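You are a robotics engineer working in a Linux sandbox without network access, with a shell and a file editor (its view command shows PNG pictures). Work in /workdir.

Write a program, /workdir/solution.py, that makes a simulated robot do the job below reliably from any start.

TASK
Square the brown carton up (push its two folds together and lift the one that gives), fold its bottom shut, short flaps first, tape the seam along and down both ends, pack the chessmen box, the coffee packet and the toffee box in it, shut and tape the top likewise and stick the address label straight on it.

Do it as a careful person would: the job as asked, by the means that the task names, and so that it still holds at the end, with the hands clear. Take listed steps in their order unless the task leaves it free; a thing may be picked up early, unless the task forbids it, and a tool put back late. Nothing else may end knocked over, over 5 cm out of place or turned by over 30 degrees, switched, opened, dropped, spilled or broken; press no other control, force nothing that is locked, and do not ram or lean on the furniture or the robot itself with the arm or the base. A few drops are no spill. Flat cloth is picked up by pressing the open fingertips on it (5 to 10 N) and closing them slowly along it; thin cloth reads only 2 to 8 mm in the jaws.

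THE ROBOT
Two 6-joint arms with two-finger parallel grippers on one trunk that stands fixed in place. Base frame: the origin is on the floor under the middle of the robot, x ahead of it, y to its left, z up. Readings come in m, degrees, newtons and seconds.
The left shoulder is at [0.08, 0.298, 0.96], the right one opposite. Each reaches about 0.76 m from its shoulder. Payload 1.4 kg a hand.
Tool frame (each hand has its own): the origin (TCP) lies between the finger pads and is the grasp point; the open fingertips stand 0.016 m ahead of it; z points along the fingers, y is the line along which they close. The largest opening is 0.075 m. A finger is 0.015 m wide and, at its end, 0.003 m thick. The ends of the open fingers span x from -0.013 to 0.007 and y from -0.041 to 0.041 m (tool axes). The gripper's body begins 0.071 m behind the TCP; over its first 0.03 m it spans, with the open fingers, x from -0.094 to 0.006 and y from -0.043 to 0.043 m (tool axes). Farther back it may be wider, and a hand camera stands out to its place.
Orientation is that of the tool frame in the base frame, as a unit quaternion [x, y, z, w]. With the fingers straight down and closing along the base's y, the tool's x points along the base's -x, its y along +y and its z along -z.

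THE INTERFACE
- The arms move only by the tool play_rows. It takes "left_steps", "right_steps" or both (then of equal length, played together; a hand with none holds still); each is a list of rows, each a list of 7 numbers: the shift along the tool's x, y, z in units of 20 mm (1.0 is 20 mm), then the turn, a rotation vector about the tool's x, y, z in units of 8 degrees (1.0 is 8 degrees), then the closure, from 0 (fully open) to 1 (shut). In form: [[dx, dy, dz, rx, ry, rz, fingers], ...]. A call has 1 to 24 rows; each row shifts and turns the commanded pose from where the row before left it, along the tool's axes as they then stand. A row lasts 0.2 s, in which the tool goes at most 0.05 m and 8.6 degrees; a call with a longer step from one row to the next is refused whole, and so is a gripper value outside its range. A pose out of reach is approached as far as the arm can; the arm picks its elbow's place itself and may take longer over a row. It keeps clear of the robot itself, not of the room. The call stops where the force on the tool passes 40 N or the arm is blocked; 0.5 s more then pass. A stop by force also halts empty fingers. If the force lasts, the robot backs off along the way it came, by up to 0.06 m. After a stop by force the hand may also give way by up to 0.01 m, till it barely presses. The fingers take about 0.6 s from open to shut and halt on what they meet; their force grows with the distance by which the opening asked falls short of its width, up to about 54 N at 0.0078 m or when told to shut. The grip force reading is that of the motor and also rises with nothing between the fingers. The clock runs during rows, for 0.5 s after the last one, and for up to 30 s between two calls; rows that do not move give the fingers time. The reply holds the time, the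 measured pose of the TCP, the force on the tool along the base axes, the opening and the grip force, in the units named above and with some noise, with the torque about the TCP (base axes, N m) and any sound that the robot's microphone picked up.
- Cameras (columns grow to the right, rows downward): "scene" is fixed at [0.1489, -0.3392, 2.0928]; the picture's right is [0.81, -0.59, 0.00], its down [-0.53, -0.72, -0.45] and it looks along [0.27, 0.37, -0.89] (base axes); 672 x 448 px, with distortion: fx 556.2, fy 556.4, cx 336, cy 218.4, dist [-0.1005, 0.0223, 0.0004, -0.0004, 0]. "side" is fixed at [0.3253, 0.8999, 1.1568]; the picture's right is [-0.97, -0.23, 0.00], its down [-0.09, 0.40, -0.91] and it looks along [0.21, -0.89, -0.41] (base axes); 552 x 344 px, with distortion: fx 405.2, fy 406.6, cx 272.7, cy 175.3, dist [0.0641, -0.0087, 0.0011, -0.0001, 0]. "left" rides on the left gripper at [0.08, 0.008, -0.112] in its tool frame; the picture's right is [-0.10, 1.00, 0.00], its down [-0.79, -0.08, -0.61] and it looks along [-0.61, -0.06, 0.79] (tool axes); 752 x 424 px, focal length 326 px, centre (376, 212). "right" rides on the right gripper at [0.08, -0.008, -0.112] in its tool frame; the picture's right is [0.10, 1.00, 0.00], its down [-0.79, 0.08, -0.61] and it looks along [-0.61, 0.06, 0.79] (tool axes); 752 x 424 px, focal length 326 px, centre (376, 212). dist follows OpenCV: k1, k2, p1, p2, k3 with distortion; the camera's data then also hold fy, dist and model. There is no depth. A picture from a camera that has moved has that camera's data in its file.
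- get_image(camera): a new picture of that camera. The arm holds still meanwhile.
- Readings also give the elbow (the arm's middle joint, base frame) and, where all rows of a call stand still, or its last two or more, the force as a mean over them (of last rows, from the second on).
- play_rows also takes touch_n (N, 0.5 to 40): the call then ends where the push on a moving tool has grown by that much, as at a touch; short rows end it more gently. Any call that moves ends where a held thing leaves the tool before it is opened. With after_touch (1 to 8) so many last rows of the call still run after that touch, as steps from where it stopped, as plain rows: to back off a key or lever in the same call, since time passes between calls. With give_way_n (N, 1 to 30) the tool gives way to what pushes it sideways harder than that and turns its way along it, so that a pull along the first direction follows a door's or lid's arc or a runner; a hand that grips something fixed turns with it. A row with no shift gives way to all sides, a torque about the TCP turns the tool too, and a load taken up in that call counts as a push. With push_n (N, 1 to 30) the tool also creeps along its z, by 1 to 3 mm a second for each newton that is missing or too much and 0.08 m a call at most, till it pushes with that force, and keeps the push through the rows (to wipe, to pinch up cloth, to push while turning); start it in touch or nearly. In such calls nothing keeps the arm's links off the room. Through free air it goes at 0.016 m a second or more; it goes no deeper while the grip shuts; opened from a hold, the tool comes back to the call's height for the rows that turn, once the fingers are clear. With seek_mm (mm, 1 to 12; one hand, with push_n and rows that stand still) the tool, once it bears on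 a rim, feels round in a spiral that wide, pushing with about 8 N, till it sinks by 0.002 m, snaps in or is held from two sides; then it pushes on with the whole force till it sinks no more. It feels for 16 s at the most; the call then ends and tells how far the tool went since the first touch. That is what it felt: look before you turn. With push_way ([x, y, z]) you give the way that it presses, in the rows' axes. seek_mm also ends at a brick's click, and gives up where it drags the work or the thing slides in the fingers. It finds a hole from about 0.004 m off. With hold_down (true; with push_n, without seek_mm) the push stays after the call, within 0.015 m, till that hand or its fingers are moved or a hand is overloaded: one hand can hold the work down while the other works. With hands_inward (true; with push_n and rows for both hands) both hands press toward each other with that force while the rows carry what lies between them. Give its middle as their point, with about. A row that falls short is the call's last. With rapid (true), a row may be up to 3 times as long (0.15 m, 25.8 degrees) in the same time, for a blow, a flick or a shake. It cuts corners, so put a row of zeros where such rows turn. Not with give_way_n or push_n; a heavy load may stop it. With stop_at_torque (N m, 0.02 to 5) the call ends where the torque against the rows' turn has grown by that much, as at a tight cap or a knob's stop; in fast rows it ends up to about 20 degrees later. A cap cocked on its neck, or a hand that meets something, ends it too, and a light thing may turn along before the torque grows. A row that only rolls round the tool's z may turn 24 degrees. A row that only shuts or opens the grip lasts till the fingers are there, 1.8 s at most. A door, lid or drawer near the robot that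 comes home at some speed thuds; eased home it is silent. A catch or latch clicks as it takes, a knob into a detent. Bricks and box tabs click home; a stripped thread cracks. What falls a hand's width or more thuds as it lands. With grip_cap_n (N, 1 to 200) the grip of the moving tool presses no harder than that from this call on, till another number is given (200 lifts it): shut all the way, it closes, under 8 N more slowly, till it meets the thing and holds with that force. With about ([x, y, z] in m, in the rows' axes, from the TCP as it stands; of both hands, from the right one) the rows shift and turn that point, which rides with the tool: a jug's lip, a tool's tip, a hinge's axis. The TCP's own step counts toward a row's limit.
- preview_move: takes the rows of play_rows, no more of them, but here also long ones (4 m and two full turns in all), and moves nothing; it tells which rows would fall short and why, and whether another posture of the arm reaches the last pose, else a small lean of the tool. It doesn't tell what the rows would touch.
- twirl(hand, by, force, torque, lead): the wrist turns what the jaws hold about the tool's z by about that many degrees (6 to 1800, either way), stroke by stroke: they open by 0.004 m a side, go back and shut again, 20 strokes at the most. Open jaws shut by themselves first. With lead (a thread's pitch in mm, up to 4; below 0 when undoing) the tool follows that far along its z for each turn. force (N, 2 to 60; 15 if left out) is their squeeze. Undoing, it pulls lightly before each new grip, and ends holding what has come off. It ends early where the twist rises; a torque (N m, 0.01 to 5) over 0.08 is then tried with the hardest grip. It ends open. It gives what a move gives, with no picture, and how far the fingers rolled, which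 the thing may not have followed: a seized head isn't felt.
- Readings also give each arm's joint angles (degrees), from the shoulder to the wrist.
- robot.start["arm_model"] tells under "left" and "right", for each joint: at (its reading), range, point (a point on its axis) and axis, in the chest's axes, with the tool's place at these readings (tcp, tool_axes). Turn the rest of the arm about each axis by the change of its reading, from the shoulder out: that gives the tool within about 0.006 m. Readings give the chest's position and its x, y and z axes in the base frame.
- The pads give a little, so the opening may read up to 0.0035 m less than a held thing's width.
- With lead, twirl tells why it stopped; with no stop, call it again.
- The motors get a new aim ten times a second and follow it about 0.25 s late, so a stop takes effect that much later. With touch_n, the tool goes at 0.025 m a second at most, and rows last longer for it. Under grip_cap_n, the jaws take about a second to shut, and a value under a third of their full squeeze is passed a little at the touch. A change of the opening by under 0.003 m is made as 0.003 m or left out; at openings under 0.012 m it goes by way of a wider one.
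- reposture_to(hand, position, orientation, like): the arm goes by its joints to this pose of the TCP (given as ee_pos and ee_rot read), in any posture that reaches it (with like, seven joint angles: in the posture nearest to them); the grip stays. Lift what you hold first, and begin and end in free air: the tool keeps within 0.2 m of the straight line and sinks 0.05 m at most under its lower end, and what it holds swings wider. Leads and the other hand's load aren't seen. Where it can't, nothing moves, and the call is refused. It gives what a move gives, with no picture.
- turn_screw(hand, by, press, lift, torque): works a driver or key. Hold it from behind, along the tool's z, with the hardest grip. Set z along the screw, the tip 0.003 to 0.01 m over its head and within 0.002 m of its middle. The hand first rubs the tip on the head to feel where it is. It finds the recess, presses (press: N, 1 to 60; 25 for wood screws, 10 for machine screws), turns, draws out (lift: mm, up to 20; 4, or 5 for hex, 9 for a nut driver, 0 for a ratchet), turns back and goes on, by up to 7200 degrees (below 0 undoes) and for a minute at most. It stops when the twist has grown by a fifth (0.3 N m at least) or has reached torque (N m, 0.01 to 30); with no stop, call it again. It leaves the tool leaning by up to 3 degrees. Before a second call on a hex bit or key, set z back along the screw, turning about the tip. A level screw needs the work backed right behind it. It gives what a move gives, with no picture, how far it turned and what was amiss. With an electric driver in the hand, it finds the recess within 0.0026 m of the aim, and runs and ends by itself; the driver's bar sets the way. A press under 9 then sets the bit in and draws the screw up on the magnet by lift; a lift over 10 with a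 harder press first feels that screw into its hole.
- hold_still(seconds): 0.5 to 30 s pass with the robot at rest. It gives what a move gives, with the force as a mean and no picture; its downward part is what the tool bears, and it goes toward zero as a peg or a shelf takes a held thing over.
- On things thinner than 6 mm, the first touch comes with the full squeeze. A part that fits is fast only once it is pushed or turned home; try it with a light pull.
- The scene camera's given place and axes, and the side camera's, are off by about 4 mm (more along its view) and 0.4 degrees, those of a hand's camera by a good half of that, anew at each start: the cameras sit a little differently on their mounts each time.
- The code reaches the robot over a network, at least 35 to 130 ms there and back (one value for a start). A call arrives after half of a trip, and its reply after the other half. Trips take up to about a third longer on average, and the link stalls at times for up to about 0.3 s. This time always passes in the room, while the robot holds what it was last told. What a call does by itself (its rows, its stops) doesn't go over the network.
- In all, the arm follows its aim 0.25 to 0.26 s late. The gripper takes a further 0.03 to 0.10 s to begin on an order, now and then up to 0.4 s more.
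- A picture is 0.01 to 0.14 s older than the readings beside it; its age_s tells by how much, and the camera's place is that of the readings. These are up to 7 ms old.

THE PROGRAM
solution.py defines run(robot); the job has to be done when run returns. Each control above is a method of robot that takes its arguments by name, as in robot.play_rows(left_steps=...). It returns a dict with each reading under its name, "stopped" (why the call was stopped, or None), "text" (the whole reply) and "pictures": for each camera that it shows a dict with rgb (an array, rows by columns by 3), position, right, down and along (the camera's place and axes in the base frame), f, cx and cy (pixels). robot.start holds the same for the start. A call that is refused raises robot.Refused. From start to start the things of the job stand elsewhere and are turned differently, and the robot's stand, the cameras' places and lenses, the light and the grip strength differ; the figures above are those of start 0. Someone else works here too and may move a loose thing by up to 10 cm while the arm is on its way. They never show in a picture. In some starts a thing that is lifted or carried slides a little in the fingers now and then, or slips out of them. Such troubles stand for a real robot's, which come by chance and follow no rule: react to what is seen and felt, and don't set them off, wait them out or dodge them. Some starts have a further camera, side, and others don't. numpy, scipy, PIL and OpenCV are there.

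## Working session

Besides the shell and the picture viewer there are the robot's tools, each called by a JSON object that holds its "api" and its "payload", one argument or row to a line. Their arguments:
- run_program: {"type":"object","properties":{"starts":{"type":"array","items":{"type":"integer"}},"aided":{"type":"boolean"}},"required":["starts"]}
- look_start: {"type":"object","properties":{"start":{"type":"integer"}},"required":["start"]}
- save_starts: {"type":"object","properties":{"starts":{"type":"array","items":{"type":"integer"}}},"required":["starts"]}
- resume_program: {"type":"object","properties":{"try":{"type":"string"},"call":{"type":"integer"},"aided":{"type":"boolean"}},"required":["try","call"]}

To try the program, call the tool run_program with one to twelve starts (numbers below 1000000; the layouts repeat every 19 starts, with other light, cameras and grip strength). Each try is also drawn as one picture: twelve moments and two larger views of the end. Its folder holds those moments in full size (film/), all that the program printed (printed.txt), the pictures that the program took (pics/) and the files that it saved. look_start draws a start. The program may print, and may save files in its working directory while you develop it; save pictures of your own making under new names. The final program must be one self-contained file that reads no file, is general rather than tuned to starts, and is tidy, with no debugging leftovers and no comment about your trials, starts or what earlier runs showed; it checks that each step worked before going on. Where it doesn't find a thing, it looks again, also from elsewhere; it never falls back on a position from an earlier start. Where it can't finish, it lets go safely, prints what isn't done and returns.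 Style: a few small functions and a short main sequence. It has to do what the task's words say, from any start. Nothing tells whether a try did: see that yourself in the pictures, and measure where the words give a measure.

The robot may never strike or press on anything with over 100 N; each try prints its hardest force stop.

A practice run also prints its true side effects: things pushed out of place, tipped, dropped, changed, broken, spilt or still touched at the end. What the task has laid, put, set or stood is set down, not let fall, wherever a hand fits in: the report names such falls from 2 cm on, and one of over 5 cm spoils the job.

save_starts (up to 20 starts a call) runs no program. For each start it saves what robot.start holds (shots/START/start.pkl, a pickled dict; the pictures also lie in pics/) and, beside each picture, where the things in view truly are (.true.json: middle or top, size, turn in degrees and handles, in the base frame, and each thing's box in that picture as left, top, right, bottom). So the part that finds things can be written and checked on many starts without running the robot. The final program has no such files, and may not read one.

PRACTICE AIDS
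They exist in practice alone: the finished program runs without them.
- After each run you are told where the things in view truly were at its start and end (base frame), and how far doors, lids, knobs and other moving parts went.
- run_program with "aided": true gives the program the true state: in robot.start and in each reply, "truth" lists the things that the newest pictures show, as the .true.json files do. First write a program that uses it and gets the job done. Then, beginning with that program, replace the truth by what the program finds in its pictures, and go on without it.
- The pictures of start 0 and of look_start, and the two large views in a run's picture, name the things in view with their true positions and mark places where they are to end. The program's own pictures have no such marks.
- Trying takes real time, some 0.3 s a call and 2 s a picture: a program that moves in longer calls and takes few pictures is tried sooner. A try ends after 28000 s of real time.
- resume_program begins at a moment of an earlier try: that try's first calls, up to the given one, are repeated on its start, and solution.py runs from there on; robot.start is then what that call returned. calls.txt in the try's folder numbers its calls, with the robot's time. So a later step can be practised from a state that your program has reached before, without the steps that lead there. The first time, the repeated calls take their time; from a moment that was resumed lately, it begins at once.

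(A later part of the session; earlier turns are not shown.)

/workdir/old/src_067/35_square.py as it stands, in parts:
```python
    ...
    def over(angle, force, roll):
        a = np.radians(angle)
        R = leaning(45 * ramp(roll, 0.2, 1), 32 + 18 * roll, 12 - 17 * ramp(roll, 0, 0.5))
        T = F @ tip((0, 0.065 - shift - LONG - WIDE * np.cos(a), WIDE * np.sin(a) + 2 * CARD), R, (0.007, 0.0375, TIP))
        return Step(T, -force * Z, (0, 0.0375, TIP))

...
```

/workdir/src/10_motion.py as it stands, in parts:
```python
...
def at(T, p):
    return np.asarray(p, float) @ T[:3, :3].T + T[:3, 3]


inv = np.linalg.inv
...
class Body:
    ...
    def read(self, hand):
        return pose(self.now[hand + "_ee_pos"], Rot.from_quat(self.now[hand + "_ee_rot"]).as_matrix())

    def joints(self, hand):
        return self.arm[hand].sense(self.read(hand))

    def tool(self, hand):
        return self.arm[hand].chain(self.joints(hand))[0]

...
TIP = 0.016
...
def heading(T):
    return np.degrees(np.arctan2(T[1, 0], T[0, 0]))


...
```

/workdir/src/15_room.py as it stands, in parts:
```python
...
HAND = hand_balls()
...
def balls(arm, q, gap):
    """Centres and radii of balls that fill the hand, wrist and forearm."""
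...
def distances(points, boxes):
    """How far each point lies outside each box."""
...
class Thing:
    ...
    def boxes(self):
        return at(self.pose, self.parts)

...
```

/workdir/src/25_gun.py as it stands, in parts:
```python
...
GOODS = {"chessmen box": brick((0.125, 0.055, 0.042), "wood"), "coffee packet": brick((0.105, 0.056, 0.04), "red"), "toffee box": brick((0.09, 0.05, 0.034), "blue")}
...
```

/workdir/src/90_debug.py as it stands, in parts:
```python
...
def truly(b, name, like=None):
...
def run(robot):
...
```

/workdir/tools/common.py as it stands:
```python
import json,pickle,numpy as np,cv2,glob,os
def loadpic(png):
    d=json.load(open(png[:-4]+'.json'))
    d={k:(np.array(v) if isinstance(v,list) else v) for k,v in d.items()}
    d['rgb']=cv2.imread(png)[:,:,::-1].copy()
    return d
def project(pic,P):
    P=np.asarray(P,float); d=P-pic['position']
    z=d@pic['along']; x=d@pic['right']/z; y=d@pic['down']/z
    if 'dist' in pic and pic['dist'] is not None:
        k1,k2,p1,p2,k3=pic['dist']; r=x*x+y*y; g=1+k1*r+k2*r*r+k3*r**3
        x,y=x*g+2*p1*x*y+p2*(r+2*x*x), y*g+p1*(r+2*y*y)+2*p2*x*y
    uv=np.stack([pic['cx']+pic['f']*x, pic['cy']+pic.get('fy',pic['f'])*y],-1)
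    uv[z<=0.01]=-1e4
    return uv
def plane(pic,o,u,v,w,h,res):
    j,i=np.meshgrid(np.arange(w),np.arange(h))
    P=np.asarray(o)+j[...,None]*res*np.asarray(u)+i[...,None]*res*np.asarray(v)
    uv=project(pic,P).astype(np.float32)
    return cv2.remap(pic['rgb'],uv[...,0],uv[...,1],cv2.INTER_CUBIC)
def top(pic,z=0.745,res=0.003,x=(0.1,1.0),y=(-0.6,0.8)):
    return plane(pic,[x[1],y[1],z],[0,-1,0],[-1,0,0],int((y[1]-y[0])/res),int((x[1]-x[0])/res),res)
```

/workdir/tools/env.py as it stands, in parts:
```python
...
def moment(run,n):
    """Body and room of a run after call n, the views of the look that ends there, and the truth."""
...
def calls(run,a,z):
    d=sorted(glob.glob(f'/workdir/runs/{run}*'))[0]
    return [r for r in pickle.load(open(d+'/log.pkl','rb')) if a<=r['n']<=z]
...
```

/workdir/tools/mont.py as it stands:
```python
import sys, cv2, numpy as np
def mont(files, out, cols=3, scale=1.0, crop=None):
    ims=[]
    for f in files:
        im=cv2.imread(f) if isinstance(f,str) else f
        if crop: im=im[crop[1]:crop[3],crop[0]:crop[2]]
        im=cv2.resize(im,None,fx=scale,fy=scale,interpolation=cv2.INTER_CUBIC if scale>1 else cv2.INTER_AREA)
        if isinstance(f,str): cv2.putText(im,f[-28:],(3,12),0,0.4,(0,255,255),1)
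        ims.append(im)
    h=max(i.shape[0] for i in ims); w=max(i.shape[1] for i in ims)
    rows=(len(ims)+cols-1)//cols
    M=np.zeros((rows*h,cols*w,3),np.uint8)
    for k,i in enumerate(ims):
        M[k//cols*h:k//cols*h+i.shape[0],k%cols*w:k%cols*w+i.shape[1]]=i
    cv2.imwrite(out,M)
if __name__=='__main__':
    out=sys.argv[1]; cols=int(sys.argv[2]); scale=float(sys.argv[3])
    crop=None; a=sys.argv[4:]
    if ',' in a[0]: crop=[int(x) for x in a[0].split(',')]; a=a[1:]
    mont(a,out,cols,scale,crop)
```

```bash
cd /workdir; cat src/55_goods.py; sed -n '/== 8/,$p' runs/081_start71*/printed.txt | sed 's/  */ /g; s/ z=1.00//; s/un=\[[^]]*\] //' | cut -c1-190 | head -60
```

```text
ANYWHERE = grid(range(24, 65, 4), range(-44, 77, 4), range(0, 180, 30))


def unpacked(room):
    return sorted((name for name in GOODS if name in room.things), key=lambda name: room.things[name].pose[0, 3])


def brick_grip(good, azimuth, lean, along=0.0, tilt=0):
    """The tool's pose in a good's frame, with the jaws across its width."""
    return spun(Z, azimuth) @ pose((along, 0, good.size[2] / 2 - 0.006 - 0.00015 * max(lean, 0)), turn(X, tilt) @ leaning(0, lean))


def grips_on(room, name):
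    """The hands and grips, with handicaps, that can take a good where it lies."""
    good = room.things[name]
    grips = [(hand, brick_grip(good, azimuth, lean, -end * (good.size[0] / 2 - 0.025), tilt), 0.4 * end + lean / 400 + abs(tilt) / 30)
             for hand, azimuth, lean, end, tilt in product(HANDS, (0, 180), range(0, 51, 10), (0, 1), (0, -10, 10))]
    grips = [g for g in grips if room.body.arm[g[0]].solve(good.pose @ g[1])[1] > 3]
    return [(hand, grip, cost) for hand, grip, cost in grips if room.choose([({hand: from_above(grip, good.pose)}, 0, True)], (name,), 0.075)]


def packing_grip(room, name, good):
    """Which way round the left hand can take a good with upright fingers, or None."""
    return room.choose([({"left": from_above(brick_grip(good, a, -3, 0.02), good.pose)}, 0, a) for a in (0, 180)], (name, "resting"), 0.075, least=0.3)


def shift(b, room, name, places, wanted):
    """Put a good on one of these places where it is as wanted; tells whether there was one."""
    good = room.things[name]
    places = sorted((up(T, good.pose[2, 3]) for T in places), key=partial(effort, good.pose))
    grips = sorted(grips_on(room, name), key=lambda g: g[2])[:24]
    places = islice((T for T in places if room.spare(good.moved(T), (name,), 0.015) > 0.03 and wanted(good.moved(T))), 60 * bool(grips))
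    options = [({hand: from_above(grip, T, good.pose)}, cost + 0.2 * effort(T, good.pose), (hand, grip, T))
               for place in places for T in (place, place @ spun(Z, 180)) for hand, grip, cost in grips]
    chosen = room.choose(options, (name, "resting"), 0.075)
    if chosen:
        hand, grip, T = chosen
        pick(b, room, hand, name, grip)
        put(b, room, hand, T)
        find(b, room, name)
        rest(b, room, hand)
    return bool(chosen)


def touches_on(room, name, *poses):
    """The hands, with spots on its top, that can press on a good where it lies and in these further poses."""
    good = room.things[name]
    touches = [(hand, (along, 0, good.size[2] / 2)) for along, hand in product((0, -0.025, 0.025), HANDS)]
    touches.sort(key=lambda touch: max(0.66, np.linalg.norm((at(good.pose, touch[1]) - room.body.arm[touch[0]].base)[:2])))
    return [(hand, spot) for hand, spot in touches if room.choose(pressers(hand, [at(T, spot) for T in (good.pose, *poses)]), ("fingers", name), 0)]


def fetch(b, room, name, wanted):
    """Draw a good that no hand can grip to where it is as wanted, with a fingertip on its top; tells whether there was a way."""
    good = room.things[name]
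    least = min(0.005, room.spare(good, (name,)) - 0.003)
    for T in sorted(grid(range(-24, 0, 2), range(-16, 17, 2), [0]) @ good.pose, key=partial(effort, good.pose)) if touches_on(room, name) else ():
        way = [blend(good.pose, T, s) for s in (0.25, 0.5, 0.75, 1)]
        spare = [room.spare(good.moved(P), (name,)) for P in way]
        if spare[-1] > 0.025 and min(spare) > least and wanted(good.moved(T)) and (touches := touches_on(room, name, *way)):
            drag(b, room, name, T, dict(touches[:1]), 5)
            return True
    return False


def lowered(carton, good, across, floor):
    """The left hand's pose with a good inside the open carton."""
    R = turn(X, 180 * across - 0.7) @ turn(Y, -13 * ramp(floor, 0.09, 0.2))
    return carton.pose @ pose((-0.019, across, floor + good.size[2] / 2 + 0.18 * abs(across) - RIM[1]), R) @ brick_grip(good, 0, -3, 0.02)


def stow(b, room, name):
    """Set a good down in the open carton: the first is pushed to the wall, the second goes beside it and the third on top."""
    good = room.things[name]
    across, floor = (0.022, -0.029, 0)[len(room.packed)], max(room.packed) if len(room.packed) == 2 else 0
    pick(b, room, "left", name, brick_grip(good, packing_grip(room, name, good), -3, 0.02))
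    room.travel("left", lowered(room.things["carton"], good, 0, 0.21), keep=0.02, speed=0.15, rest=1)
    inside = partial(lowered, confirm(b, room, "carton"), good)
    b.move(left=[inside(0, 0.2), inside(0, 0.14), inside(0, 0.075), inside(across, 0.055)], speed=0.08)
    b.move(left=inside(across, floor), speed=0.05)
    check(b, room, "down")
    require(b.opening("left") > 0.03 and (b.tool("left") - b.goal["left"].T)[2, 3] < 0.012, f"the {name} isn't down in the carton")
    let_go(b, room, "left", good.size[1] + 0.007)
    room.packed.append(room.things.pop(name).size[2])
    b.move(left=[inside(across, floor + 0.03), inside(0, floor + 0.045)], speed=0.08)
    if len(room.packed) == 1:
        b.closure["left"] = 1
        b.move(left=[inside(-0.028, 0.04), inside(-0.028, 0), inside(0.014, 0), inside(0, 0)], speed=0.05)
    b.move(left=[inside(0, 0.09), inside(0, 0.18)], speed=0.08)


def easy_to_grip(room, name, good):
    return len(grips_on(room.besides(**{name: good}), name)) > 4


def give_way(b, room, name, other):
    """Move the other good away from the line between this one and the middle of the table."""
    line = np.linspace(room.things[name].pose[:3, 3], (0.42, 0, TABLE), 12)

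    def away(good):
        return distances(line, good.solid()).min() > 0.12 and easy_to_grip(room, other, good)

    if not grips_on(room, other):
        return fetch(b, room, other, partial(easy_to_grip, room, other))
    return not away(room.things[other]) and shift(b, room, other, ANYWHERE, away)


def pack(b, room, name):
    """Slide the open carton aside, get a good to where the left hand can take it upright, and stow it."""
    def handy(good, slack=0.01):
        return all(packing_grip(room, name, good.moved(pose((d, -d, 0)) @ good.pose)) is not None for d in (0, slack))

    for _ in range(8 * (name in room.things)):
        bring(b, room, room.places["packing"].pose)
        if handy(room.things[name], 0):
            return stow(b, room, name)
        require(shift(b, room, name, grid(range(26, 55, 2), range(-6, 31, 2), range(0, 180, 20)), handy)
                or not easy_to_grip(room, name, room.things[name]) and fetch(b, room, name, partial(easy_to_grip, room, name))
                or any(give_way(b, room, name, other) for other in unpacked(room) if other != name), f"the {name} is out of reach")
    require(name not in room.things, f"the {name} doesn't stay where it is put")
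== 8 pack the chessmen box #341 t=634 cpu=69
 see #348 carton met=0.88/1 [0.409 0.118 0.794] yaw=48.4 a=92 ov=[1 2 1 1] err=[-1 -2 1] 0.2 a0
 see #348 chessm met=0.15/3 [ 0.558 -0.148 0.761] yaw=-86 err=[-1 2 0] 3.7
 see #348 toffee met=0.05/3 [ 0.442 -0.206 0.757] yaw=-0 err=[ 0 -7 0] -0.0
 bring right 0 [0.409 0.118 0.794] yaw=48.4 a=92 ov=[1 2 1 1] -> [0.39 0.25] (1.0, 0.04)
 see #353 carton met=0.86/1 [0.409 0.119 0.794] yaw=48.6 a=93 ov=[1 3 1 1] err=[-1 -1 1] 0.5 a0
 held #355 [0.411 0.119 0.793] yaw=48.2 a=92 ov=[1 1 1 0] | r [-2 -3 0] 0d F=[-1 -1 0] o=2.5 
 see #362 carton met=0.85/1 [0.39 0.257 0.794] yaw=49.5 a=92 ov=[1 3 2 0] err=[ 0 -1 1] 1.5 a-0
 gripped #371 | r [0 0 0] 0d F=[6 2 0] o=55.0 
 put #374 | r [0 0 3] 1d F=[1 0 0] o=55.0 
 gripped #389 | l [ 0 -1 1] 0d F=[-2 1 0] o=55.0 
 see #395 carton met=0.74/1 [0.39 0.257 0.794] yaw=48.5 a=93 ov=[2 3 2 0] err=[ 0 -1 1] 0.5 a1
 down #397 [0.39 0.258 0.793] yaw=48.0 a=92 ov=[1 1 1 0] | l [ 0 -2 3] 0d F=[0 0 3] o=54.9 
== 9 pack the coffee packet #401 t=711 cpu=74
 see #408 carton met=0.84/1 [0.39 0.256 0.794] yaw=49.3 a=93 ov=[2 3 2 0] err=[ 1 -2 1] 1.3 a0
 gripped #415 | r [-2 -3 0] 0d F=[5 0 2] o=55.4 
 put #418 | r [-1 -2 2] 0d F=[0 1 0] o=55.4 
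Trouble: the coffee packet has moved
 at pack/stow/pick/confirm/require #430 [75.0, 75.0] snap
 see #436 carton met=0.82/1 [0.39 0.257 0.794] yaw=49.2 a=93 ov=[2 3 1 0] err=[ 0 -1 1] 1.1 a0
 gripped #443 | l [-1 -1 -1] 0d F=[-3 3 0] o=55.4 
 see #450 carton met=0.74/1 [0.39 0.257 0.794] yaw=48.5 a=94 ov=[2 3 2 0] err=[ 0 -2 1] 0.5 a1
Trouble: stopped in row 6 (left hand): the force on the tool passed its limit at 41 N (the readings are from after the stop); the commanded pose is now the measured one
 at pack/stow/move/play #452 [61.3, 75.0] snap
 travel left lacks 0.015
 went on after: stopped in row 2 (left hand): the held thing left the tool; the comman
 put #458 | l [ 2 0 11] 1d F=[-3 0 12] o=55.4 
 see #468 carton met=0.78/1 [0.39 0.253 0.794] yaw=49.5 a=92 ov=[ 2 3 1 -1] err=[ 0 -3 1] 1.3 a0
 gripped #475 | l [ 0 0 -1] 0d F=[ 0 -1 0] o=55.4 
 see #482 carton met=0.75/1 [0.389 0.254 0.794] yaw=48.6 a=93 ov=[ 1 3 1 -1] err=[ 0 -2 1] 0.5 a0
 down #484 [0.39 0.256 0.793] yaw=48.0 a=92 ov=[-2 1 1 -1] | l [-5 -1 13] 2d F=[ 0 3 30] o=55.4 
Trouble: the coffee packet isn't down in the carton
 at pack/stow/require #484 [55.4, 75.0] snap
 put #488 | l [ 2 -1 4] 1d F=[-2 2 2] o=55.5 
 see #495 carton met=0.82/1 [0.391 0.254 0.794] yaw=49.2 a=93 ov=[ 1 3 1 -1] err=[ 1 -2 1] 1.2 a0
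 gripped #502 | l [ 1 -1 0] 0d F=[ 0 -2 1] o=55.5 
 see #509 carton met=0.74/1 [0.39 0.254 0.794] yaw=48.4 a=93 ov=[ 1 3 1 -1] err=[ 0 -2 1] 0.4 a1
 down #511 [0.39 0.256 0.793] yaw=47.8 a=92 ov=[-2 1 1 -1] | l [-4 -2 13] 1d F=[ 2 4 30] o=55.4 
Trouble: the coffee packet isn't down in the carton
 at pack/stow/require #511 [55.4, 75.0] snap
 travel left lacks 0.015
 put #515 | l [ 3 -1 4] 0d F=[1 0 0] o=55.5 
 see #522 carton met=0.82/1 [0.391 0.254 0.794] yaw=48.7 a=93 ov=[ 1 3 1 -1] err=[ 0 -2 2] 0.8 a0
 gripped #529 | l [0 0 0] 0d F=[ 2 -2 0] o=55.4 
 see #536 carton met=0.74/1 [0.39 0.254 0.794] yaw=48.5 a=93 ov=[ 1 3 1 -1] err=[ 0 -1 1] 0.7 a1
 down #538 [0.391 0.256 0.793] yaw=47.7 a=92 ov=[-2 1 1 -1] | l [-4 -2 14] 1d F=[ 3 4 29] o=55.4 
Trouble: the coffee packet isn't down in the carton
 at pack/stow/require #538 [55.4, 75.0] snap
Not done: pack the coffee packet; pack the toffee box; shut and tape the top; stick the label on; put the tape gun back
 travel left lacks 0.015
 put #542 | l [ 2 -1 3] 0d F=[-2 3 0] o=55.4 
 see #549 carton met=0.82/1 [0.391 0.254 0.794] yaw=49.1 a=92 ov=[ 1 3 1 -1] err=[ 0 -2 2] 1.5 a-0
 
```

```bash
cd /workdir; cat src/50_tape.py; sed -n '/shut #2/,/== 6/p' runs/081_start72*/printed.txt | sed 's/  */ /g; s/ z=1.00//; s/un=\[[^]]*\] //' | cut -c1-190 | head -70
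```

```text
END = LONG / 2 + CARD + RADIUS
TAPING = gun_grip(10)


def roller(carton, grip, x, z, slope, force=(0, 0, 0)):
    """The gun's roller on the line of the seam, at a height over the shut flaps."""
    return Step(carton.pose @ gun_at((x, 0, z + TOP), X, slope) @ grip, carton.pose[:3, :3] @ force, at(inv(grip), ROLLER))


def sidestep(carton):
    """The right hand's way off the seam."""
    return [up(holder(carton, along, aside), z) for along, aside, z in ((0.04, 0, 0.008), (0.03, -0.05, 0.015), (-0.05, -0.125, 0.03))]


def move_gun(b, room, places, then=lambda T: [], fits=None):
    """The left hand lays the gun on one of these places, from where it can go on to the poses then(place)."""
    gun = room.things["gun"]
    grips = [gun_grip(lean, -1) for lean in (35, 25, 45, 15, 5, -3)]
    options = [({"left": from_above(grip, T, gun.pose) + then(T)}, 0.2 * effort(T, gun.pose) + 0.05 * k, (grip, T)) for T in places for k, grip in enumerate(grips)]
    grip, T = require(room.choose(options, ("gun", "fingers"), 0.055, fits and (lambda option: fits(gun.moved(option[1])))), "the tape gun can't be moved")
    pick(b, room, "left", "gun", grip)
    put(b, room, "left", T)
    find(b, room, "gun")


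def park_gun(b, room):
    """Lay the gun out of the carton's way and so that the left hand can take it for taping."""
    def clear(gun):
        return room.besides(**room.places).spare(gun, ("gun",), 0.09) / 0.08

    gun = room.things["gun"]
    if not room.choose([({"left": from_above(TAPING, gun.pose)}, 0, gun)], ("gun", "fingers"), 0.055, clear):
        places = [T @ MODELS["gun"].pose for T in grid(range(20, 45, 3), range(48, 79, 3), range(-70, 1, 10))]
        move_gun(b, room, places, partial(from_above, TAPING), clear)


def actual_grip(view, tool):
    """How the gun sits in the left hand, from the rims of its hub and its roll in that hand's picture."""
    rims = ROLL + disc(0.0368, (0.0247, 0.025), 12), ROLL + disc(0.0525, (0.0242, 0.0245), 12)
    view.hidden[:] = False
    x, met = fit([view] * 2, [view.score("red"), view.score("warm")], lambda x: [view.local(at(tool @ nudge(x) @ inv(TAPING), rim)) for rim in rims],
                 np.array([0.008, 0.0005, 0.005, 0.5, 6, 0.5]), (0.016, 0.012, 0.008, 0.004, 0.002, 0.001))
    print("   gun in hand", (x * [1e3, 1e3, 1e3, 1, 1, 1]).round(1), round(met, 2))  # dbg
    require(met > 0.5 and abs(x[4]) < 9 and abs(x[0]) < 0.018, "the tape gun has slid in the fingers")
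    return TAPING @ inv(nudge(x))


def lead_roller(b, carton, grip, *way, speed=0.03, rest=0):
    """Draw the roller through these points and tell where it has got to."""
    b.move(left=[roller(carton, grip, *point) for point in way], speed=speed, rest=rest)
    rolled(b, carton, grip)  # dbg
    return at(inv(carton.pose) @ b.tool("left") @ inv(grip), ROLLER) - TOP * Z


def tape_near_end(draw):
    """Roll up the near wall, lead the roller over the edge against the tape's pull and press it on the flaps."""
    draw((-END - 0.02, -0.043, 84), (-END, -0.043, 84), (-END, -0.043, 84, 6 * X), rest=3)
    draw((-END, -0.008, 84, 5.5 * X))
    draw((-END, -0.002, 84, 2 * X), (0.005 - END, RADIUS + 0.005, 80, X))
    x = -0.09
    for _ in range(6):
        lag = -0.09 - draw((x, RADIUS + 0.002, 75, 0.5 * X))[0]
        if lag < 0.005:
            return require(draw((x, RADIUS, 75, -12 * Z))[2] > -0.01, "the roller is off the carton")
        x += lag
    raise Trouble("the tape gun is stuck")


def tape_far_end(b, draw):
    """Keep the roller pressed down until it drops off the edge, roll down the wall and tilt the blade into the tape."""
    require(any(draw((x, RADIUS, 48, (0.5, 0, -7)))[2] < 0 for x in (0.13, 0.14, 0.15, 0.16)), "the roller doesn't pass the edge")
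    wall = draw((END + 0.022, -0.005, 44), (END + 0.02, -0.027, 40), (END + 0.004, -0.027, 40), (END + 0.004, -0.027, 40, -5 * X), rest=1)[0]
    draw((wall - 0.001, -0.027, 40, -6 * X), (wall - 0.001, -0.035, 40, -6 * X))
    whole = "snap" not in b.heard
    draw((wall - 0.001, -0.047, 40, -6 * X))
    b.heard = ""
    for slope in range(49, 66, 4):
        draw((wall - 0.001, -0.047, slope, -6 * X))
        if "snap" in b.heard:
            break
    draw((wall + 0.005, -0.047, slope), (END + 0.04, -0.04, 55))
    require("snap" in b.heard, "the tape isn't cut")
    require(whole, "the tape has torn")


def bare_spots(views, carton):
    """How many places along the seam and down its ends show plain card."""
    spots = [((x, 0, TOP), Z) for x in np.arange(-0.095, 0.1, 0.005)] + [((end * (LONG / 2 + CARD), 0, TOP - z), end * X) for end in (-1, 1) for z in (0.018, 0.024, 0.03)]
    middles, normals = np.moveaxis(spots, 1, 0)
    points, contrasts = at(carton.pose, middles[:, None] + np.outer((-0.011, 0.011, -0.045, 0.045), Y)), []
    for view in views:
        rays = at(inv(carton.pose), view.pose[:3, 3]) - middles
        facing = (rays * normals).sum(1) > 0.35 * np.linalg.norm(rays, axis=1)
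        contrasts.append(np.where(facing, sample(view.score("tape"), view.project(points)) @ (0.5, 0.5, -0.5, -0.5), np.nan))
    print("   tape", (100 * np.nan_to_num(np.fmax.reduce(contrasts), nan=0.99)[[*range(0, 39, 4), *range(39, 45)]]).astype(int))  # dbg
    return (np.fmax.reduce(contrasts) < 0.08).sum()


def tape(b, room):
    """The left hand draws the gun up the near end, along the seam and down the far end; the right hand holds the carton."""
    rest(b, room, "left")
    c = find(b, room, "carton")
    pick(b, room, "left", "gun", TAPING)
    room.travel("left", roller(c, TAPING, -END - 0.025, -0.02, 84).T, keep=0.02, rest=1)
    draw = partial(lead_roller, b, c, actual_grip(View(b, "left"), b.tool("left")))
    tape_near_end(draw)
    b.heard = ""
    b.move(right=sidestep(c), speed=0.1)
    draw((-0.02, RADIUS, 62, (0.5, 0, -12)), (0.09, RADIUS, 50, (0.5, 0, -12)), speed=0.04)
    require("rip" in b.heard, "no tape comes off the roll")
    b.move(right=[up(holder(c, -0.02), 0.03), holder(c, -0.02), Step(holder(c, -0.02), -18 * Z)], speed=0.1)
    draw((0.1, RADIUS, 48, (0.5, 0, -7)))
    tape_far_end(b, draw)
    b.move(right=[b.goal["right"].T, up(b.goal["right"].T, 0.04)])
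    rest(b, room, "right")
    put(b, room, "left", room.things["gun"].pose)
    rest(b, room, "left")
    views = look(b)
    require(bare_spots(views, confirm(b, room, "carton", views)) < 2, "the tape has a gap")
    room.sealed = True
 shut #234 [0.408 0.113 0.865] yaw=46.7 a=87 ov=[90 94 90 90] | l [ 3 1 -2] 1d F=[ 0 -1 -2] o=0.0 | r [ -5 -5 -13] 2d F=[-2 -1 20] o=74.9 
 see #240 carton met=0.73/1 [0.403 0.115 0.866] yaw=47.0 a=87 ov=[90 90 90 90] err=[-6 2 0] 0.2 a-0
 see #246 gun met=1.01/1 [0.439 0.569 0.769] yaw=-40 err=[-9 3 0] -0.2
 gripped #248 | l [ 1 1 -1] 0d F=[-4 -3 1] o=21.7 | r [ -5 -4 -13] 2d F=[-2 0 20] o=74.9 
Trouble: stopped in row 5 (left hand): the held thing left the tool; the commanded pose is now the measured one
 at step/tape/travel/swing/play #250 [0.0, 74.9] 
 see #265 carton met=0.87/2 [0.406 0.104 0.866] yaw=47.0 a=87 ov=[53 93 55 90] err=[-6 1 0] 0.5 a-1
 see #265 gun met=0.79/1 [0.419 0.553 0.769] yaw=-40 err=[-2 9 0] -3.4
 see #265 coffee met=1.00/1 [ 0.726 -0.141 0.76 ] yaw=-36 err=[-8 4 0] 0.1
 again #267 [0.416 0.101 0.866] yaw=45.1 a=88 ov=[52 94 90 90] | l [-4 0 -7] 1d F=[ 0 -1 17] o=0.0 
 shut #270 [0.415 0.102 0.866] yaw=45.1 a=88 ov=[90 94 90 90] | l [ 1 0 -1] 0d F=[ 0 -1 -2] o=0.0 | r [ -2 -2 -14] 2d F=[-2 -2 20] o=74.9 
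 see #276 carton met=0.87/1 [0.41 0.104 0.866] yaw=45.4 a=87 ov=[90 90 90 90] err=[-5 2 0] 0.3 a-0
 see #282 gun met=1.03/1 [0.413 0.546 0.769] yaw=-37 err=[-9 2 0] -0.4
 gripped #284 | l [ 1 -1 1] 0d F=[-3 -3 1] o=21.7 | r [ -2 -2 -14] 2d F=[-2 -1 19] o=74.9 
 gun in hand [ 0.5 -0. 1.3 0.3 -0.3 -0. ] 0.98
 roller #289 [-120 4 -46] [-5 0 -5] true -126 2 -44 s83 c[ 2 -6 0] o=21.7 rip
 roller #290 [-120 7 -15] [-4 2 -8] true -125 7 -13 s83 c[ 2 -6 0] o=21.7 rip
 roller #291 [-109 3 15] [-1 2 -9] true -111 2 17 s81 c[ 2 -6 0] o=21.7 
 roller #292 [-83 2 13] [-1 3 -5] true -86 3 14 s75 c[ 2 -6 0] o=21.7 
 roller #293 [-87 3 5] [0 3 9] true -85 1 14 s75 c[ 2 -8 0] o=21.7 rip
 roller #296 [82 4 7] [-6 2 3] true 77 4 14 s46 c[ 2 -7 0] o=21.7 rip, rip
 roller #298 [99 2 8] [-5 4 1] true 95 4 15 s46 c[ 2 -7 0] o=21.7 rip
 roller #299 [149 1 -7] [-3 2 -6] true 147 -3 -2 s51 c[ 2 -7 0] o=21.7 rip
 roller #300 [124 1 -27] [ 9 -1 -3] true 129 5 -23 s40 c[ 3 -6 0] o=21.7 rip
 roller #301 [123 2 -35] [ 7 0 -1] true 130 4 -32 s41 c[ 2 -6 0] o=21.7 
 roller #302 [123 1 -46] [11 -1 -1] true 129 2 -42 s41 c[ 2 -6 0] o=21.7 rip
 roller #303 [122 1 -48] [14 -3 -2] true 130 1 -46 s50 c[ 2 -5 0] o=22.0 snap
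 roller #304 [168 1 -40] [-5 2 -5] true 169 1 -37 s56 c[ 2 -6 0] o=22.0 
 put #309 | l [-2 2 2] 1d F=[-1 -1 -4] o=21.7 
 see #318 carton met=0.97/1 [0.409 0.104 0.866] yaw=45.8 a=87 ov=[90 90 90 90] err=[-6 3 0] 0.6 a-1
 tape [33 34 34 32 31 29 30 30 31 29 27 28 28 99 99 99]
== 6 lay the carton on its side #318 t=623 cpu=58
```

```bash
cd /workdir; cat > /tmp/a.py <<'E'
exec(open('/workdir/tools/env.py').read())
def seq(run,a,z):
    for r in calls(run,a,z):
        if r['name']=='get_image': continue
        b,room,V,T=moment(run,r['n'])
        c=truly(b,'carton',room.things['carton'])
        N={t['name']:t for t in r.get('truth') or []}
        tp=lambda h:(at(inv(c.pose),at(b.tool(h),TIP*Z))*1000).round().astype(int)
        print(r['n'],c.over.round(),'L',tp('left'),round(r['left_opening']*1000,1),np.round(r['left_ft_force']),[(n[:4],(at(inv(c.pose),t['centre'])*1000).round().astype(int).tolist(),round((t['yaw']-heading(c.pose)+90)%180-90),t.get('tilt')) for n,t in N.items() if n in GOODS and np.linalg.norm(at(inv(c.pose),t['centre'])[:2])<0.1],(r.get('stopped') or '')[:30])
seq('081_start71',390,401)
seq('081_start71',445,453)
seq('081_start71',477,485)
E
python3 /tmp/a.py; grep -h " down #" runs/081_*/printed.txt | sed 's/  */ /g; s/ z=1.00//; s/un=\[[^]]*\] //'
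```

```text
390 [1. 1. 1. 0.] L [-197 -173  -69] 55.0 [-1. -1. -4.] [] 
391 [1. 1. 1. 0.] L [-10 -20 183] 54.9 [-4. -0. -3.] [('ches', [-22, -13, 171], -9, 22)] 
396 [1. 1. 1. 0.] L [ 5 34 38] 54.9 [-0. -0. -0.] [('ches', [-9, 38, 29], -11, 9)] 
397 [1. 1. 1. 0.] L [  8  46 -14] 54.9 [-0. -0.  3.] [('ches', [-8, 50, -19], -10, 3)] 
398 [1. 1. 1. 0.] L [  9  48 -17] 61.9 [ 2. -0. -0.] [('ches', [-8, 51, -21], -10, 0)] 
399 [1. 1. 1. 0.] L [ 4 19 18] 61.9 [ 5. -0. -1.] [('ches', [-8, 51, -21], -10, 0)] 
400 [1. 1. 1. 0.] L [  1  19 -14] 9.5 [ 1.  4. 30.] [('ches', [-8, 51, -21], -10, 0)] 
401 [1. 1. 1. 0.] L [ -9 -12 152] 0.0 [-1.  0. -3.] [('ches', [-8, 51, -21], -10, 0)] 
445 [1. 1. 1. 0.] L [-64 -42 206] 55.4 [ 1. -1. -4.] [('ches', [-8, 51, -21], -10, 0), ('coff', [-63, -23, 205], -89, 31)] 
446 [1. 1. 1. 0.] L [ -8 -17 181] 55.4 [2. 1. 0.] [('ches', [-8, 51, -21], -10, 0), ('coff', [-23, -12, 177], -9, 16)] 
451 [1. 1. 1. 0.] L [ -4 -13  26] 55.4 [-4.  1. -0.] [('ches', [-8, 51, -21], -10, 0), ('coff', [-19, -9, 27], -10, 7)] 
452 [-3.  1.  1.  0.] L [-5 -6 -4] 61.3 [-1. -1.  6.] [('ches', [-9, 55, -20], -10, 0), ('coff', [-21, -4, 5], -10, 6)] stopped in row 6 (left hand): 
453 [-3.  1.  1.  0.] L [-6 -6 -4] 61.1 [4. 0. 3.] [('ches', [-9, 55, -20], -10, 0), ('coff', [-20, -4, 6], -10, 6)] 
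477 [-1.  1.  1. -1.] L [-55 -61 161] 55.4 [-1.  0. -2.] [('ches', [-9, 55, -20], -10, 0), ('coff', [-55, -44, 158], -79, 24)] 
478 [-1.  1.  1. -1.] L [-10 -21 179] 55.4 [-2. -1. -2.] [('ches', [-9, 55, -20], -10, 0), ('coff', [-23, -15, 172], -9, 20)] 
483 [-1.  1.  1. -1.] L [ -5 -15  24] 55.4 [-1.  1. -1.] [('ches', [-9, 55, -20], -10, 0), ('coff', [-16, -11, 21], -9, 9)] 
484 [-2.  1.  1. -1.] L [ -6   0 -16] 55.4 [ 0.  3. 30.] [('ches', [-9, 56, -20], -10, 0), ('coff', [-16, -3, -13], -9, 9)] 
485 [-2.  1.  1. -1.] L [ -6   0 -16] 55.4 [ 0.  4. 29.] [('ches', [-9, 55, -20], -10, 0), ('coff', [-16, -3, -13], -9, 9)] 
 down #368 [0.382 0.256 0.793] yaw=48.0 a=93 ov=[1 1 1 0] | l [-1 1 1] 0d F=[0 0 0] o=54.9 
 down #411 [0.374 0.263 0.793] yaw=49.2 a=93 ov=[-1 1 1 0] | l [-1 -1 2] 0d F=[-1 0 0] o=55.3 
 down #455 [0.378 0.262 0.793] yaw=47.9 a=93 ov=[-1 1 1 0] | l [-1 0 3] 0d F=[1 0 1] o=49.2 
 down #402 [0.389 0.243 0.793] yaw=48.1 a=93 ov=[1 1 1 0] | l [-2 0 2] 1d F=[ 0 -1 0] o=54.7 
 down #464 [0.381 0.234 0.793] yaw=48.0 a=93 ov=[2 1 1 0] | l [1 2 3] 1d F=[-2 2 1] o=55.5 
 down #489 [0.381 0.234 0.793] yaw=47.9 a=93 ov=[1 1 1 0] | l [1 2 2] 1d F=[-1 0 0] o=49.4 
 down #428 [0.384 0.246 0.793] yaw=47.9 a=93 ov=[1 1 0 0] | l [-1 0 0] 1d F=[0 0 0] o=54.8 
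 down #471 [0.376 0.255 0.793] yaw=48.8 a=93 ov=[1 1 0 0] | l [-1 0 2] 0d F=[1 0 1] o=55.2 
 down #514 [0.377 0.255 0.793] yaw=48.7 a=93 ov=[1 1 0 0] | l [0 0 2] 0d F=[0 0 0] o=49.2 
 down #435 [0.389 0.274 0.793] yaw=47.4 a=90 ov=[2 1 1 0] | l [-1 1 1] 0d F=[ 3 0 -1] o=54.9 
 down #494 [0.387 0.268 0.793] yaw=47.3 a=90 ov=[1 1 1 0] | l [-1 0 1] 0d F=[0 1 0] o=55.5 
 down #536 [0.388 0.268 0.793] yaw=47.1 a=90 ov=[1 1 1 0] | l [-2 0 1] 0d F=[1 1 2] o=49.2 
 down #417 [0.383 0.243 0.793] yaw=48.3 a=90 ov=[1 1 1 0] | l [0 1 1] 0d F=[0 0 0] o=54.9 
 down #461 [0.375 0.25 0.793] yaw=50.9 a=90 ov=[0 1 1 0] | l [0 0 3] 1d F=[0 0 0] o=55.3 
 down #504 [0.377 0.249 0.793] yaw=50.4 a=90 ov=[0 1 1 0] | l [1 0 2] 0d F=[0 0 1] o=49.1 
 down #522 [0.391 0.242 0.793] yaw=47.4 a=92 ov=[2 1 1 0] | l [-1 2 5] 0d F=[ 0 -2 0] o=54.9 
 down #567 [0.383 0.247 0.793] yaw=45.8 a=92 ov=[1 1 1 0] | l [0 2 4] 0d F=[0 0 1] o=55.3 
 down #610 [0.386 0.245 0.793] yaw=45.2 a=92 ov=[1 1 1 0] | l [-1 -1 3] 0d F=[-1 0 0] o=49.3 
 down #385 [0.378 0.283 0.793] yaw=44.2 a=92 ov=[2 1 1 0] | l [1 0 1] 0d F=[-4 0 0] o=54.8 
 down #445 [0.375 0.279 0.793] yaw=44.0 a=92 ov=[0 1 1 0] | l [3 0 4] 1d F=[0 0 4] o=55.4 
 down #487 [0.378 0.277 0.793] yaw=43.6 a=92 ov=[0 1 1 0] | l [0 1 9] 1d F=[ 1 1 19] o=49.5 
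 down #451 [0.394 0.284 0.793] yaw=48.6 a=92 ov=[0 1 1 0] | l [0 1 1] 0d F=[-6 -1 0] o=54.9 
 down #511 [0.394 0.285 0.793] yaw=48.0 a=92 ov=[-1 1 1 0] | l [-1 -1 3] 1d F=[-4 -1 1] o=55.5 
 down #553 [0.396 0.283 0.793] yaw=47.7 a=92 ov=[-1 1 1 0] | l [0 1 2] 1d F=[-3 -1 1] o=49.2 
 down #397 [0.39 0.258 0.793] yaw=48.0 a=92 ov=[1 1 1 0] | l [ 0 -2 3] 0d F=[0 0 3] o=54.9 
 down #484 [0.39 0.256 0.793] yaw=48.0 a=92 ov=[-2 1 1 -1] | l [-5 -1 13] 2d F=[ 0 3 30] o=55.4 
 down #511 [0.39 0.256 0.793] yaw=47.8 a=92 ov=[-2 1 1 -1] | l [-4 -2 13] 1d F=[ 2 4 30] o=55.4 
 down #538 [0.391 0.256 0.793] yaw=47.7 a=92 ov=[-2 1 1 -1] | l [-4 -2 14] 1d F=[ 3 4 29] o=55.4 
 down #420 [0.385 0.243 0.793] yaw=48.1 a=92 ov=[0 1 1 0] | l [1 0 1] 0d F=[-2 0 1] o=54.7 
 down #494 [0.387 0.239 0.793] yaw=47.7 a=92 ov=[-1 1 1 0] | l [1 1 1] 0d F=[-1 1 1] o=55.5 
 down #639 [0.39 0.236 0.793] yaw=47.5 a=92 ov=[-1 1 1 0] | l [3 3 6] 0d F=[1 0 4] o=49.0 
 down #367 [0.383 0.246 0.793] yaw=48.2 a=92 ov=[1 1 1 0] | l [-2 -1 1] 0d F=[0 0 1] o=54.9 
 down #442 [0.378 0.237 0.793] yaw=48.2 a=92 ov=[1 1 1 0] | l [ 0 -1 2] 0d F=[0 0 0] o=55.2 
 down #484 [0.379 0.236 0.793] yaw=48.0 a=92 ov=[0 1 1 0] | l [-1 -2 2] 1d F=[-1 1 3] o=49.2 
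```

```bash
cd /workdir; cat > /tmp/a.py <<'E'
exec(open('/workdir/tools/env.py').read())
def seq(run,ns):
  for n in ns:
    for r in calls(run,n,n):
        if r['name']=='get_image': continue
        b,room,V,T=moment(run,r['n']); b.robot.truth=r['truth']
        c=truly(b,'carton',room.things['carton']); e=room.things['carton']
        N={t['name']:t for t in r.get('truth') or []}
        tp=lambda h,c=c:(at(inv(c.pose),at(b.tool(h),TIP*Z))*1000).round().astype(int)
        cen,rad=balls(b.arm['left'],b.joints('left'),r['left_opening']); D=distances(cen,c.boxes())-rad[:,None]; D[np.flatnonzero(HAND[:,2]>-0.02)]=1; i,j=np.unravel_index(D.argmin(),D.shape)
        print(run[-2:],r['n'],c.under.round(),'L',tp('left'),tp('left',e),round(heading(inv(c.pose)@b.tool('left'))%360-180,1),round(r['left_opening']*1000,1),np.round(r['left_ft_force']),np.round(r['left_torque'],1),f'near {D.min()*1000:.0f} ball{i} box{j}',[(n[:4],(at(inv(c.pose),t['centre'])*1000).round().astype(int).tolist(),round((t['yaw']-heading(c.pose)+90)%180-90),t.get('tilt')) for n,t in N.items() if n in GOODS and np.linalg.norm(at(inv(c.pose),t['centre'])[:2])<0.1],(r.get('stopped') or '')[:30])
seq('081_start71',[396,397,399,400,451,452,483,484])
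seq('081_start70',[451,454,511,553])
seq('081_start67',[385,388,445,487])
seq('081_start57',[368,371,411,455])
E
python3 /tmp/a.py
```

```text
71 396 [90. 90. 90. 90.] L [-2 20 36] [-1 20 34] 0.5 54.9 [-0. -0. -0.] [0. 0. 0.] near 8 ball3 box5 [('ches', [-16, 19, 27], 0, 9)] 
71 397 [90. 90. 90. 90.] L [ -3  20 -18] [ -1  21 -20] 0.6 54.9 [-0. -0.  3.] [-0.  -0.2  0. ] near -2 ball84 box5 [('ches', [-19, 19, -23], 1, 3)] 
71 399 [90. 90. 90. 90.] L [ 0  0 19] [ 1  1 18] 0.2 61.9 [ 5. -0. -1.] [0.1 0.  0. ] near 5 ball3 box5 [('ches', [-19, 19, -25], 1, 0)] 
71 400 [90. 90. 90. 90.] L [ -4  -7 -12] [ -3  -6 -13] 0.8 9.5 [ 1.  4. 30.] [ 0.2 -0.3 -0. ] near 7 ball84 box5 [('ches', [-19, 19, -25], 1, 0)] 
71 451 [90. 90. 90. 90.] L [ -1 -29  35] [  0 -28  34] 0.2 55.4 [-4.  1. -0.] [ 0.  0. -0.] near 3 ball72 box2 [('ches', [-19, 19, -25], 1, 0), ('coff', [-16, -28, 36], 1, 7)] 
71 452 [90. 90. 90. 90.] L [ -5 -30   4] [ -4 -30   2] 0.1 61.3 [-1. -1.  6.] [ 0.1 -0.2  0. ] near 4 ball77 box2 [('ches', [-21, 24, -25], 1, 0), ('coff', [-20, -29, 14], 1, 6)] stopped in row 6 (left hand): 
71 483 [90. 90. 90. 90.] L [ -2 -32  33] [  0 -30  32] -0.0 55.4 [-1.  1. -1.] [ 0.1  0.1 -0. ] near 4 ball77 box2 [('ches', [-21, 24, -25], 1, 0), ('coff', [-14, -31, 30], 2, 9)] 
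71 484 [90. 90. 90. 90.] L [ -6 -27  -9] [ -4 -26 -11] 0.2 55.4 [ 0.  3. 30.] [ 1.   0.1 -0.1] near 6 ball72 box2 [('ches', [-21, 25, -25], 1, 0), ('coff', [-16, -32, -5], 2, 9)] 
70 451 [90. 90. 90. 90.] L [ -2  27 -21] [  0  23 -22] 0.8 54.9 [-6. -1. -0.] [ 0. -0. -0.] near -5 ball84 box5 [('ches', [-16, 21, -22], 0, 2)] 
70 454 [90. 90. 90. 90.] L [ -4 -20 -25] [  3  -1 -26] -2.9 12.9 [-4. -0.  2.] [-0. -0.  0.] near -8 ball84 box2 [('ches', [-24, 27, -12], 14, 43)] 
70 511 [90. 90. 90. 90.] L [ -5 -26 -20] [ -1 -30 -21] -0.2 55.5 [-4. -1.  1.] [-0.  0. -0.] near 3 ball84 box2 [('ches', [-23, 39, -25], 4, 0), ('coff', [-21, -30, -17], 0, 8)] 
70 553 [90. 90. 90. 90.] L [-3  4 11] [1 1 9] 0.5 49.2 [-3. -1.  1.] [0.1 0.  0. ] near 7 ball3 box5 [('ches', [-24, 41, -25], 4, 0), ('coff', [-21, -29, -26], 0, 3), ('toff', [-22, -1, 14], 1, 0)] 
67 385 [90. 90. 90. 90.] L [ -5  29 -21] [  1  22 -22] 0.8 54.8 [-4. -0. -0.] [ 0. -0. -0.] near -5 ball84 box5 [('ches', [-13, 23, -21], 1, 2)] 
67 388 [90. 90. 90. 90.] L [ -3  -6 -26] [  2   1 -27] -2.3 12.5 [-3.  0. -1.] [-0.1 -0.  -0. ] near -6 ball84 box5 [('ches', [-21, 30, -18], 25, 90)] 
67 445 [90. 90. 90. 90.] L [ -2 -24 -19] [  2 -31 -20] 0.6 55.4 [0. 0. 4.] [ 0.2 -0.   0. ] near 3 ball84 box5 [('ches', [-24, 35, -18], 19, 90), ('coff', [-13, -29, -9], -1, 22)] 
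67 487 [90. 90. 90. 90.] L [-4  8 18] [ 1  1 16] 0.7 49.5 [ 1.  1. 19.] [ 0.4  0.4 -0. ] near 8 ball3 box5 [('ches', [-26, 38, -18], 15, 90), ('coff', [-17, -28, -27], 1, 3), ('toff', [-20, 2, 26], 0, 2)] 
57 368 [90. 92. 90. 90.] L [ -1  24 -20] [  0  23 -22] 0.6 54.9 [0. 0. 0.] [ 0.  0. -0.] near -5 ball84 box5 [('ches', [-19, 22, -20], 1, 3)] 
57 371 [90. 90. 90. 90.] L [  0 -12 -26] [  2  -3 -27] -0.8 4.9 [-4.  1.  2.] [-0.  -0.1  0. ] near -6 ball84 box2 [('ches', [-22, 38, -25], 10, 0)] 
57 411 [90. 90. 90. 90.] L [ -2 -29 -20] [ -1 -29 -22] -0.3 55.3 [-1.  0.  0.] [ 0.  -0.1  0.1] near 2 ball84 box2 [('ches', [-22, 37, -25], 10, 0), ('coff', [-20, -30, -19], 0, 6)] 
57 455 [90. 90. 90. 90.] L [-2  2 11] [-1  1 10] 0.2 49.2 [1. 0. 1.] [0. 0. 0.] near 7 ball3 box5 [('ches', [-22, 41, -25], 6, 0), ('coff', [-18, -29, -27], 2, 3), ('toff', [-20, 0, 15], 0, 1)] 
```

```bash
cd /workdir; sed -n '/== 10/,/== 11/p' runs/081_start72*/printed.txt | sed 's/  */ /g; s/ z=1.00//; s/un=\[[^]]*\] //' | grep -v "carton met" | cut -c1-190 | head -50; grep -H "left the tool" runs/07[5-9]*/printed.txt runs/08*/printed.txt | grep Trouble | cut -c1-100; ls runs/081_start72
```

```text
== 10 pack the toffee box #497 t=865 cpu=74
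 see #509 toffee met=0.73/1 [0.615 0.154 0.757] yaw=45 err=[-9 5 0] 2.7
 gripped #511 | l [ 0 2 -1] 0d F=[ 1 -1 -2] o=49.4 
 put #514 | l [2 0 3] 1d F=[-2 2 0] o=49.4 
 see #526 toffee met=0.82/1 [0.538 0.113 0.757] yaw=38 err=[-12 -3 0] -0.8
 gripped #528 | l [1 2 1] 0d F=[ 3 -2 1] o=49.0 
 put #531 | l [2 0 4] 0d F=[2 0 0] o=49.0 
 see #537 toffee met=0.93/1 [0.545 0.122 0.757] yaw=40 err=[-8 3 0] -0.2
 see #543 toffee met=0.83/1 [0.54 0.116 0.757] yaw=39 err=[-13 -3 0] -0.6
 gripped #545 | l [1 3 1] 0d F=[1 1 0] o=49.0 
 put #548 | l [1 0 4] 0d F=[-7 3 0] o=49.0 
 see #560 toffee met=0.82/1 [0.54 0.116 0.757] yaw=40 err=[-12 -3 0] 0.2
 gripped #562 | l [2 2 2] 0d F=[-4 2 1] o=49.0 
 put #565 | l [3 1 4] 1d F=[-1 0 0] o=49.0 
 see #571 toffee met=0.95/1 [0.546 0.122 0.757] yaw=40 err=[-8 2 0] 0.0
 see #577 toffee met=0.86/1 [0.541 0.117 0.757] yaw=40 err=[-13 -3 0] 0.2
 gripped #579 | l [2 2 1] 0d F=[-3 1 0] o=49.0 
 put #582 | l [3 1 4] 1d F=[ 7 -3 -1] o=49.0 
 see #594 toffee met=0.82/1 [0.542 0.118 0.757] yaw=40 err=[-12 -3 0] -0.0
 gripped #596 | l [2 3 2] 0d F=[-1 1 0] o=49.0 
 put #599 | l [4 2 6] 1d F=[-1 2 0] o=49.0 
 see #611 toffee met=0.82/1 [0.542 0.118 0.757] yaw=40 err=[-13 -3 0] -0.0
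 gripped #613 | l [4 3 2] 0d F=[-1 0 1] o=49.0 
 put #616 | l [4 2 4] 1d F=[0 1 2] o=49.0 
 see #622 toffee met=0.88/1 [0.541 0.12 0.757] yaw=40 err=[-12 0 0] 0.5
 gripped #630 | l [2 4 2] 0d F=[-4 1 1] o=49.0 
 down #639 [0.39 0.236 0.793] yaw=47.5 a=92 ov=[-1 1 1 0] | l [3 3 6] 0d F=[1 0 4] o=49.0 
== 11 shut and tape the top #642 t=1069 cpu=91
runs/081_start72/printed.txt:Trouble: stopped in row 5 (left hand): the held thing left the tool; th
calls.txt
film
film.png
log.pkl
pics
printed.txt
solution.py
state0.pkl
state1.pkl
state10.pkl
state11.pkl
state12.pkl
state13.pkl
state2.pkl
state3.pkl
state4.pkl
state5.pkl
state6.pkl
state7.pkl
state8.pkl
state9.pkl
states.pkl
```

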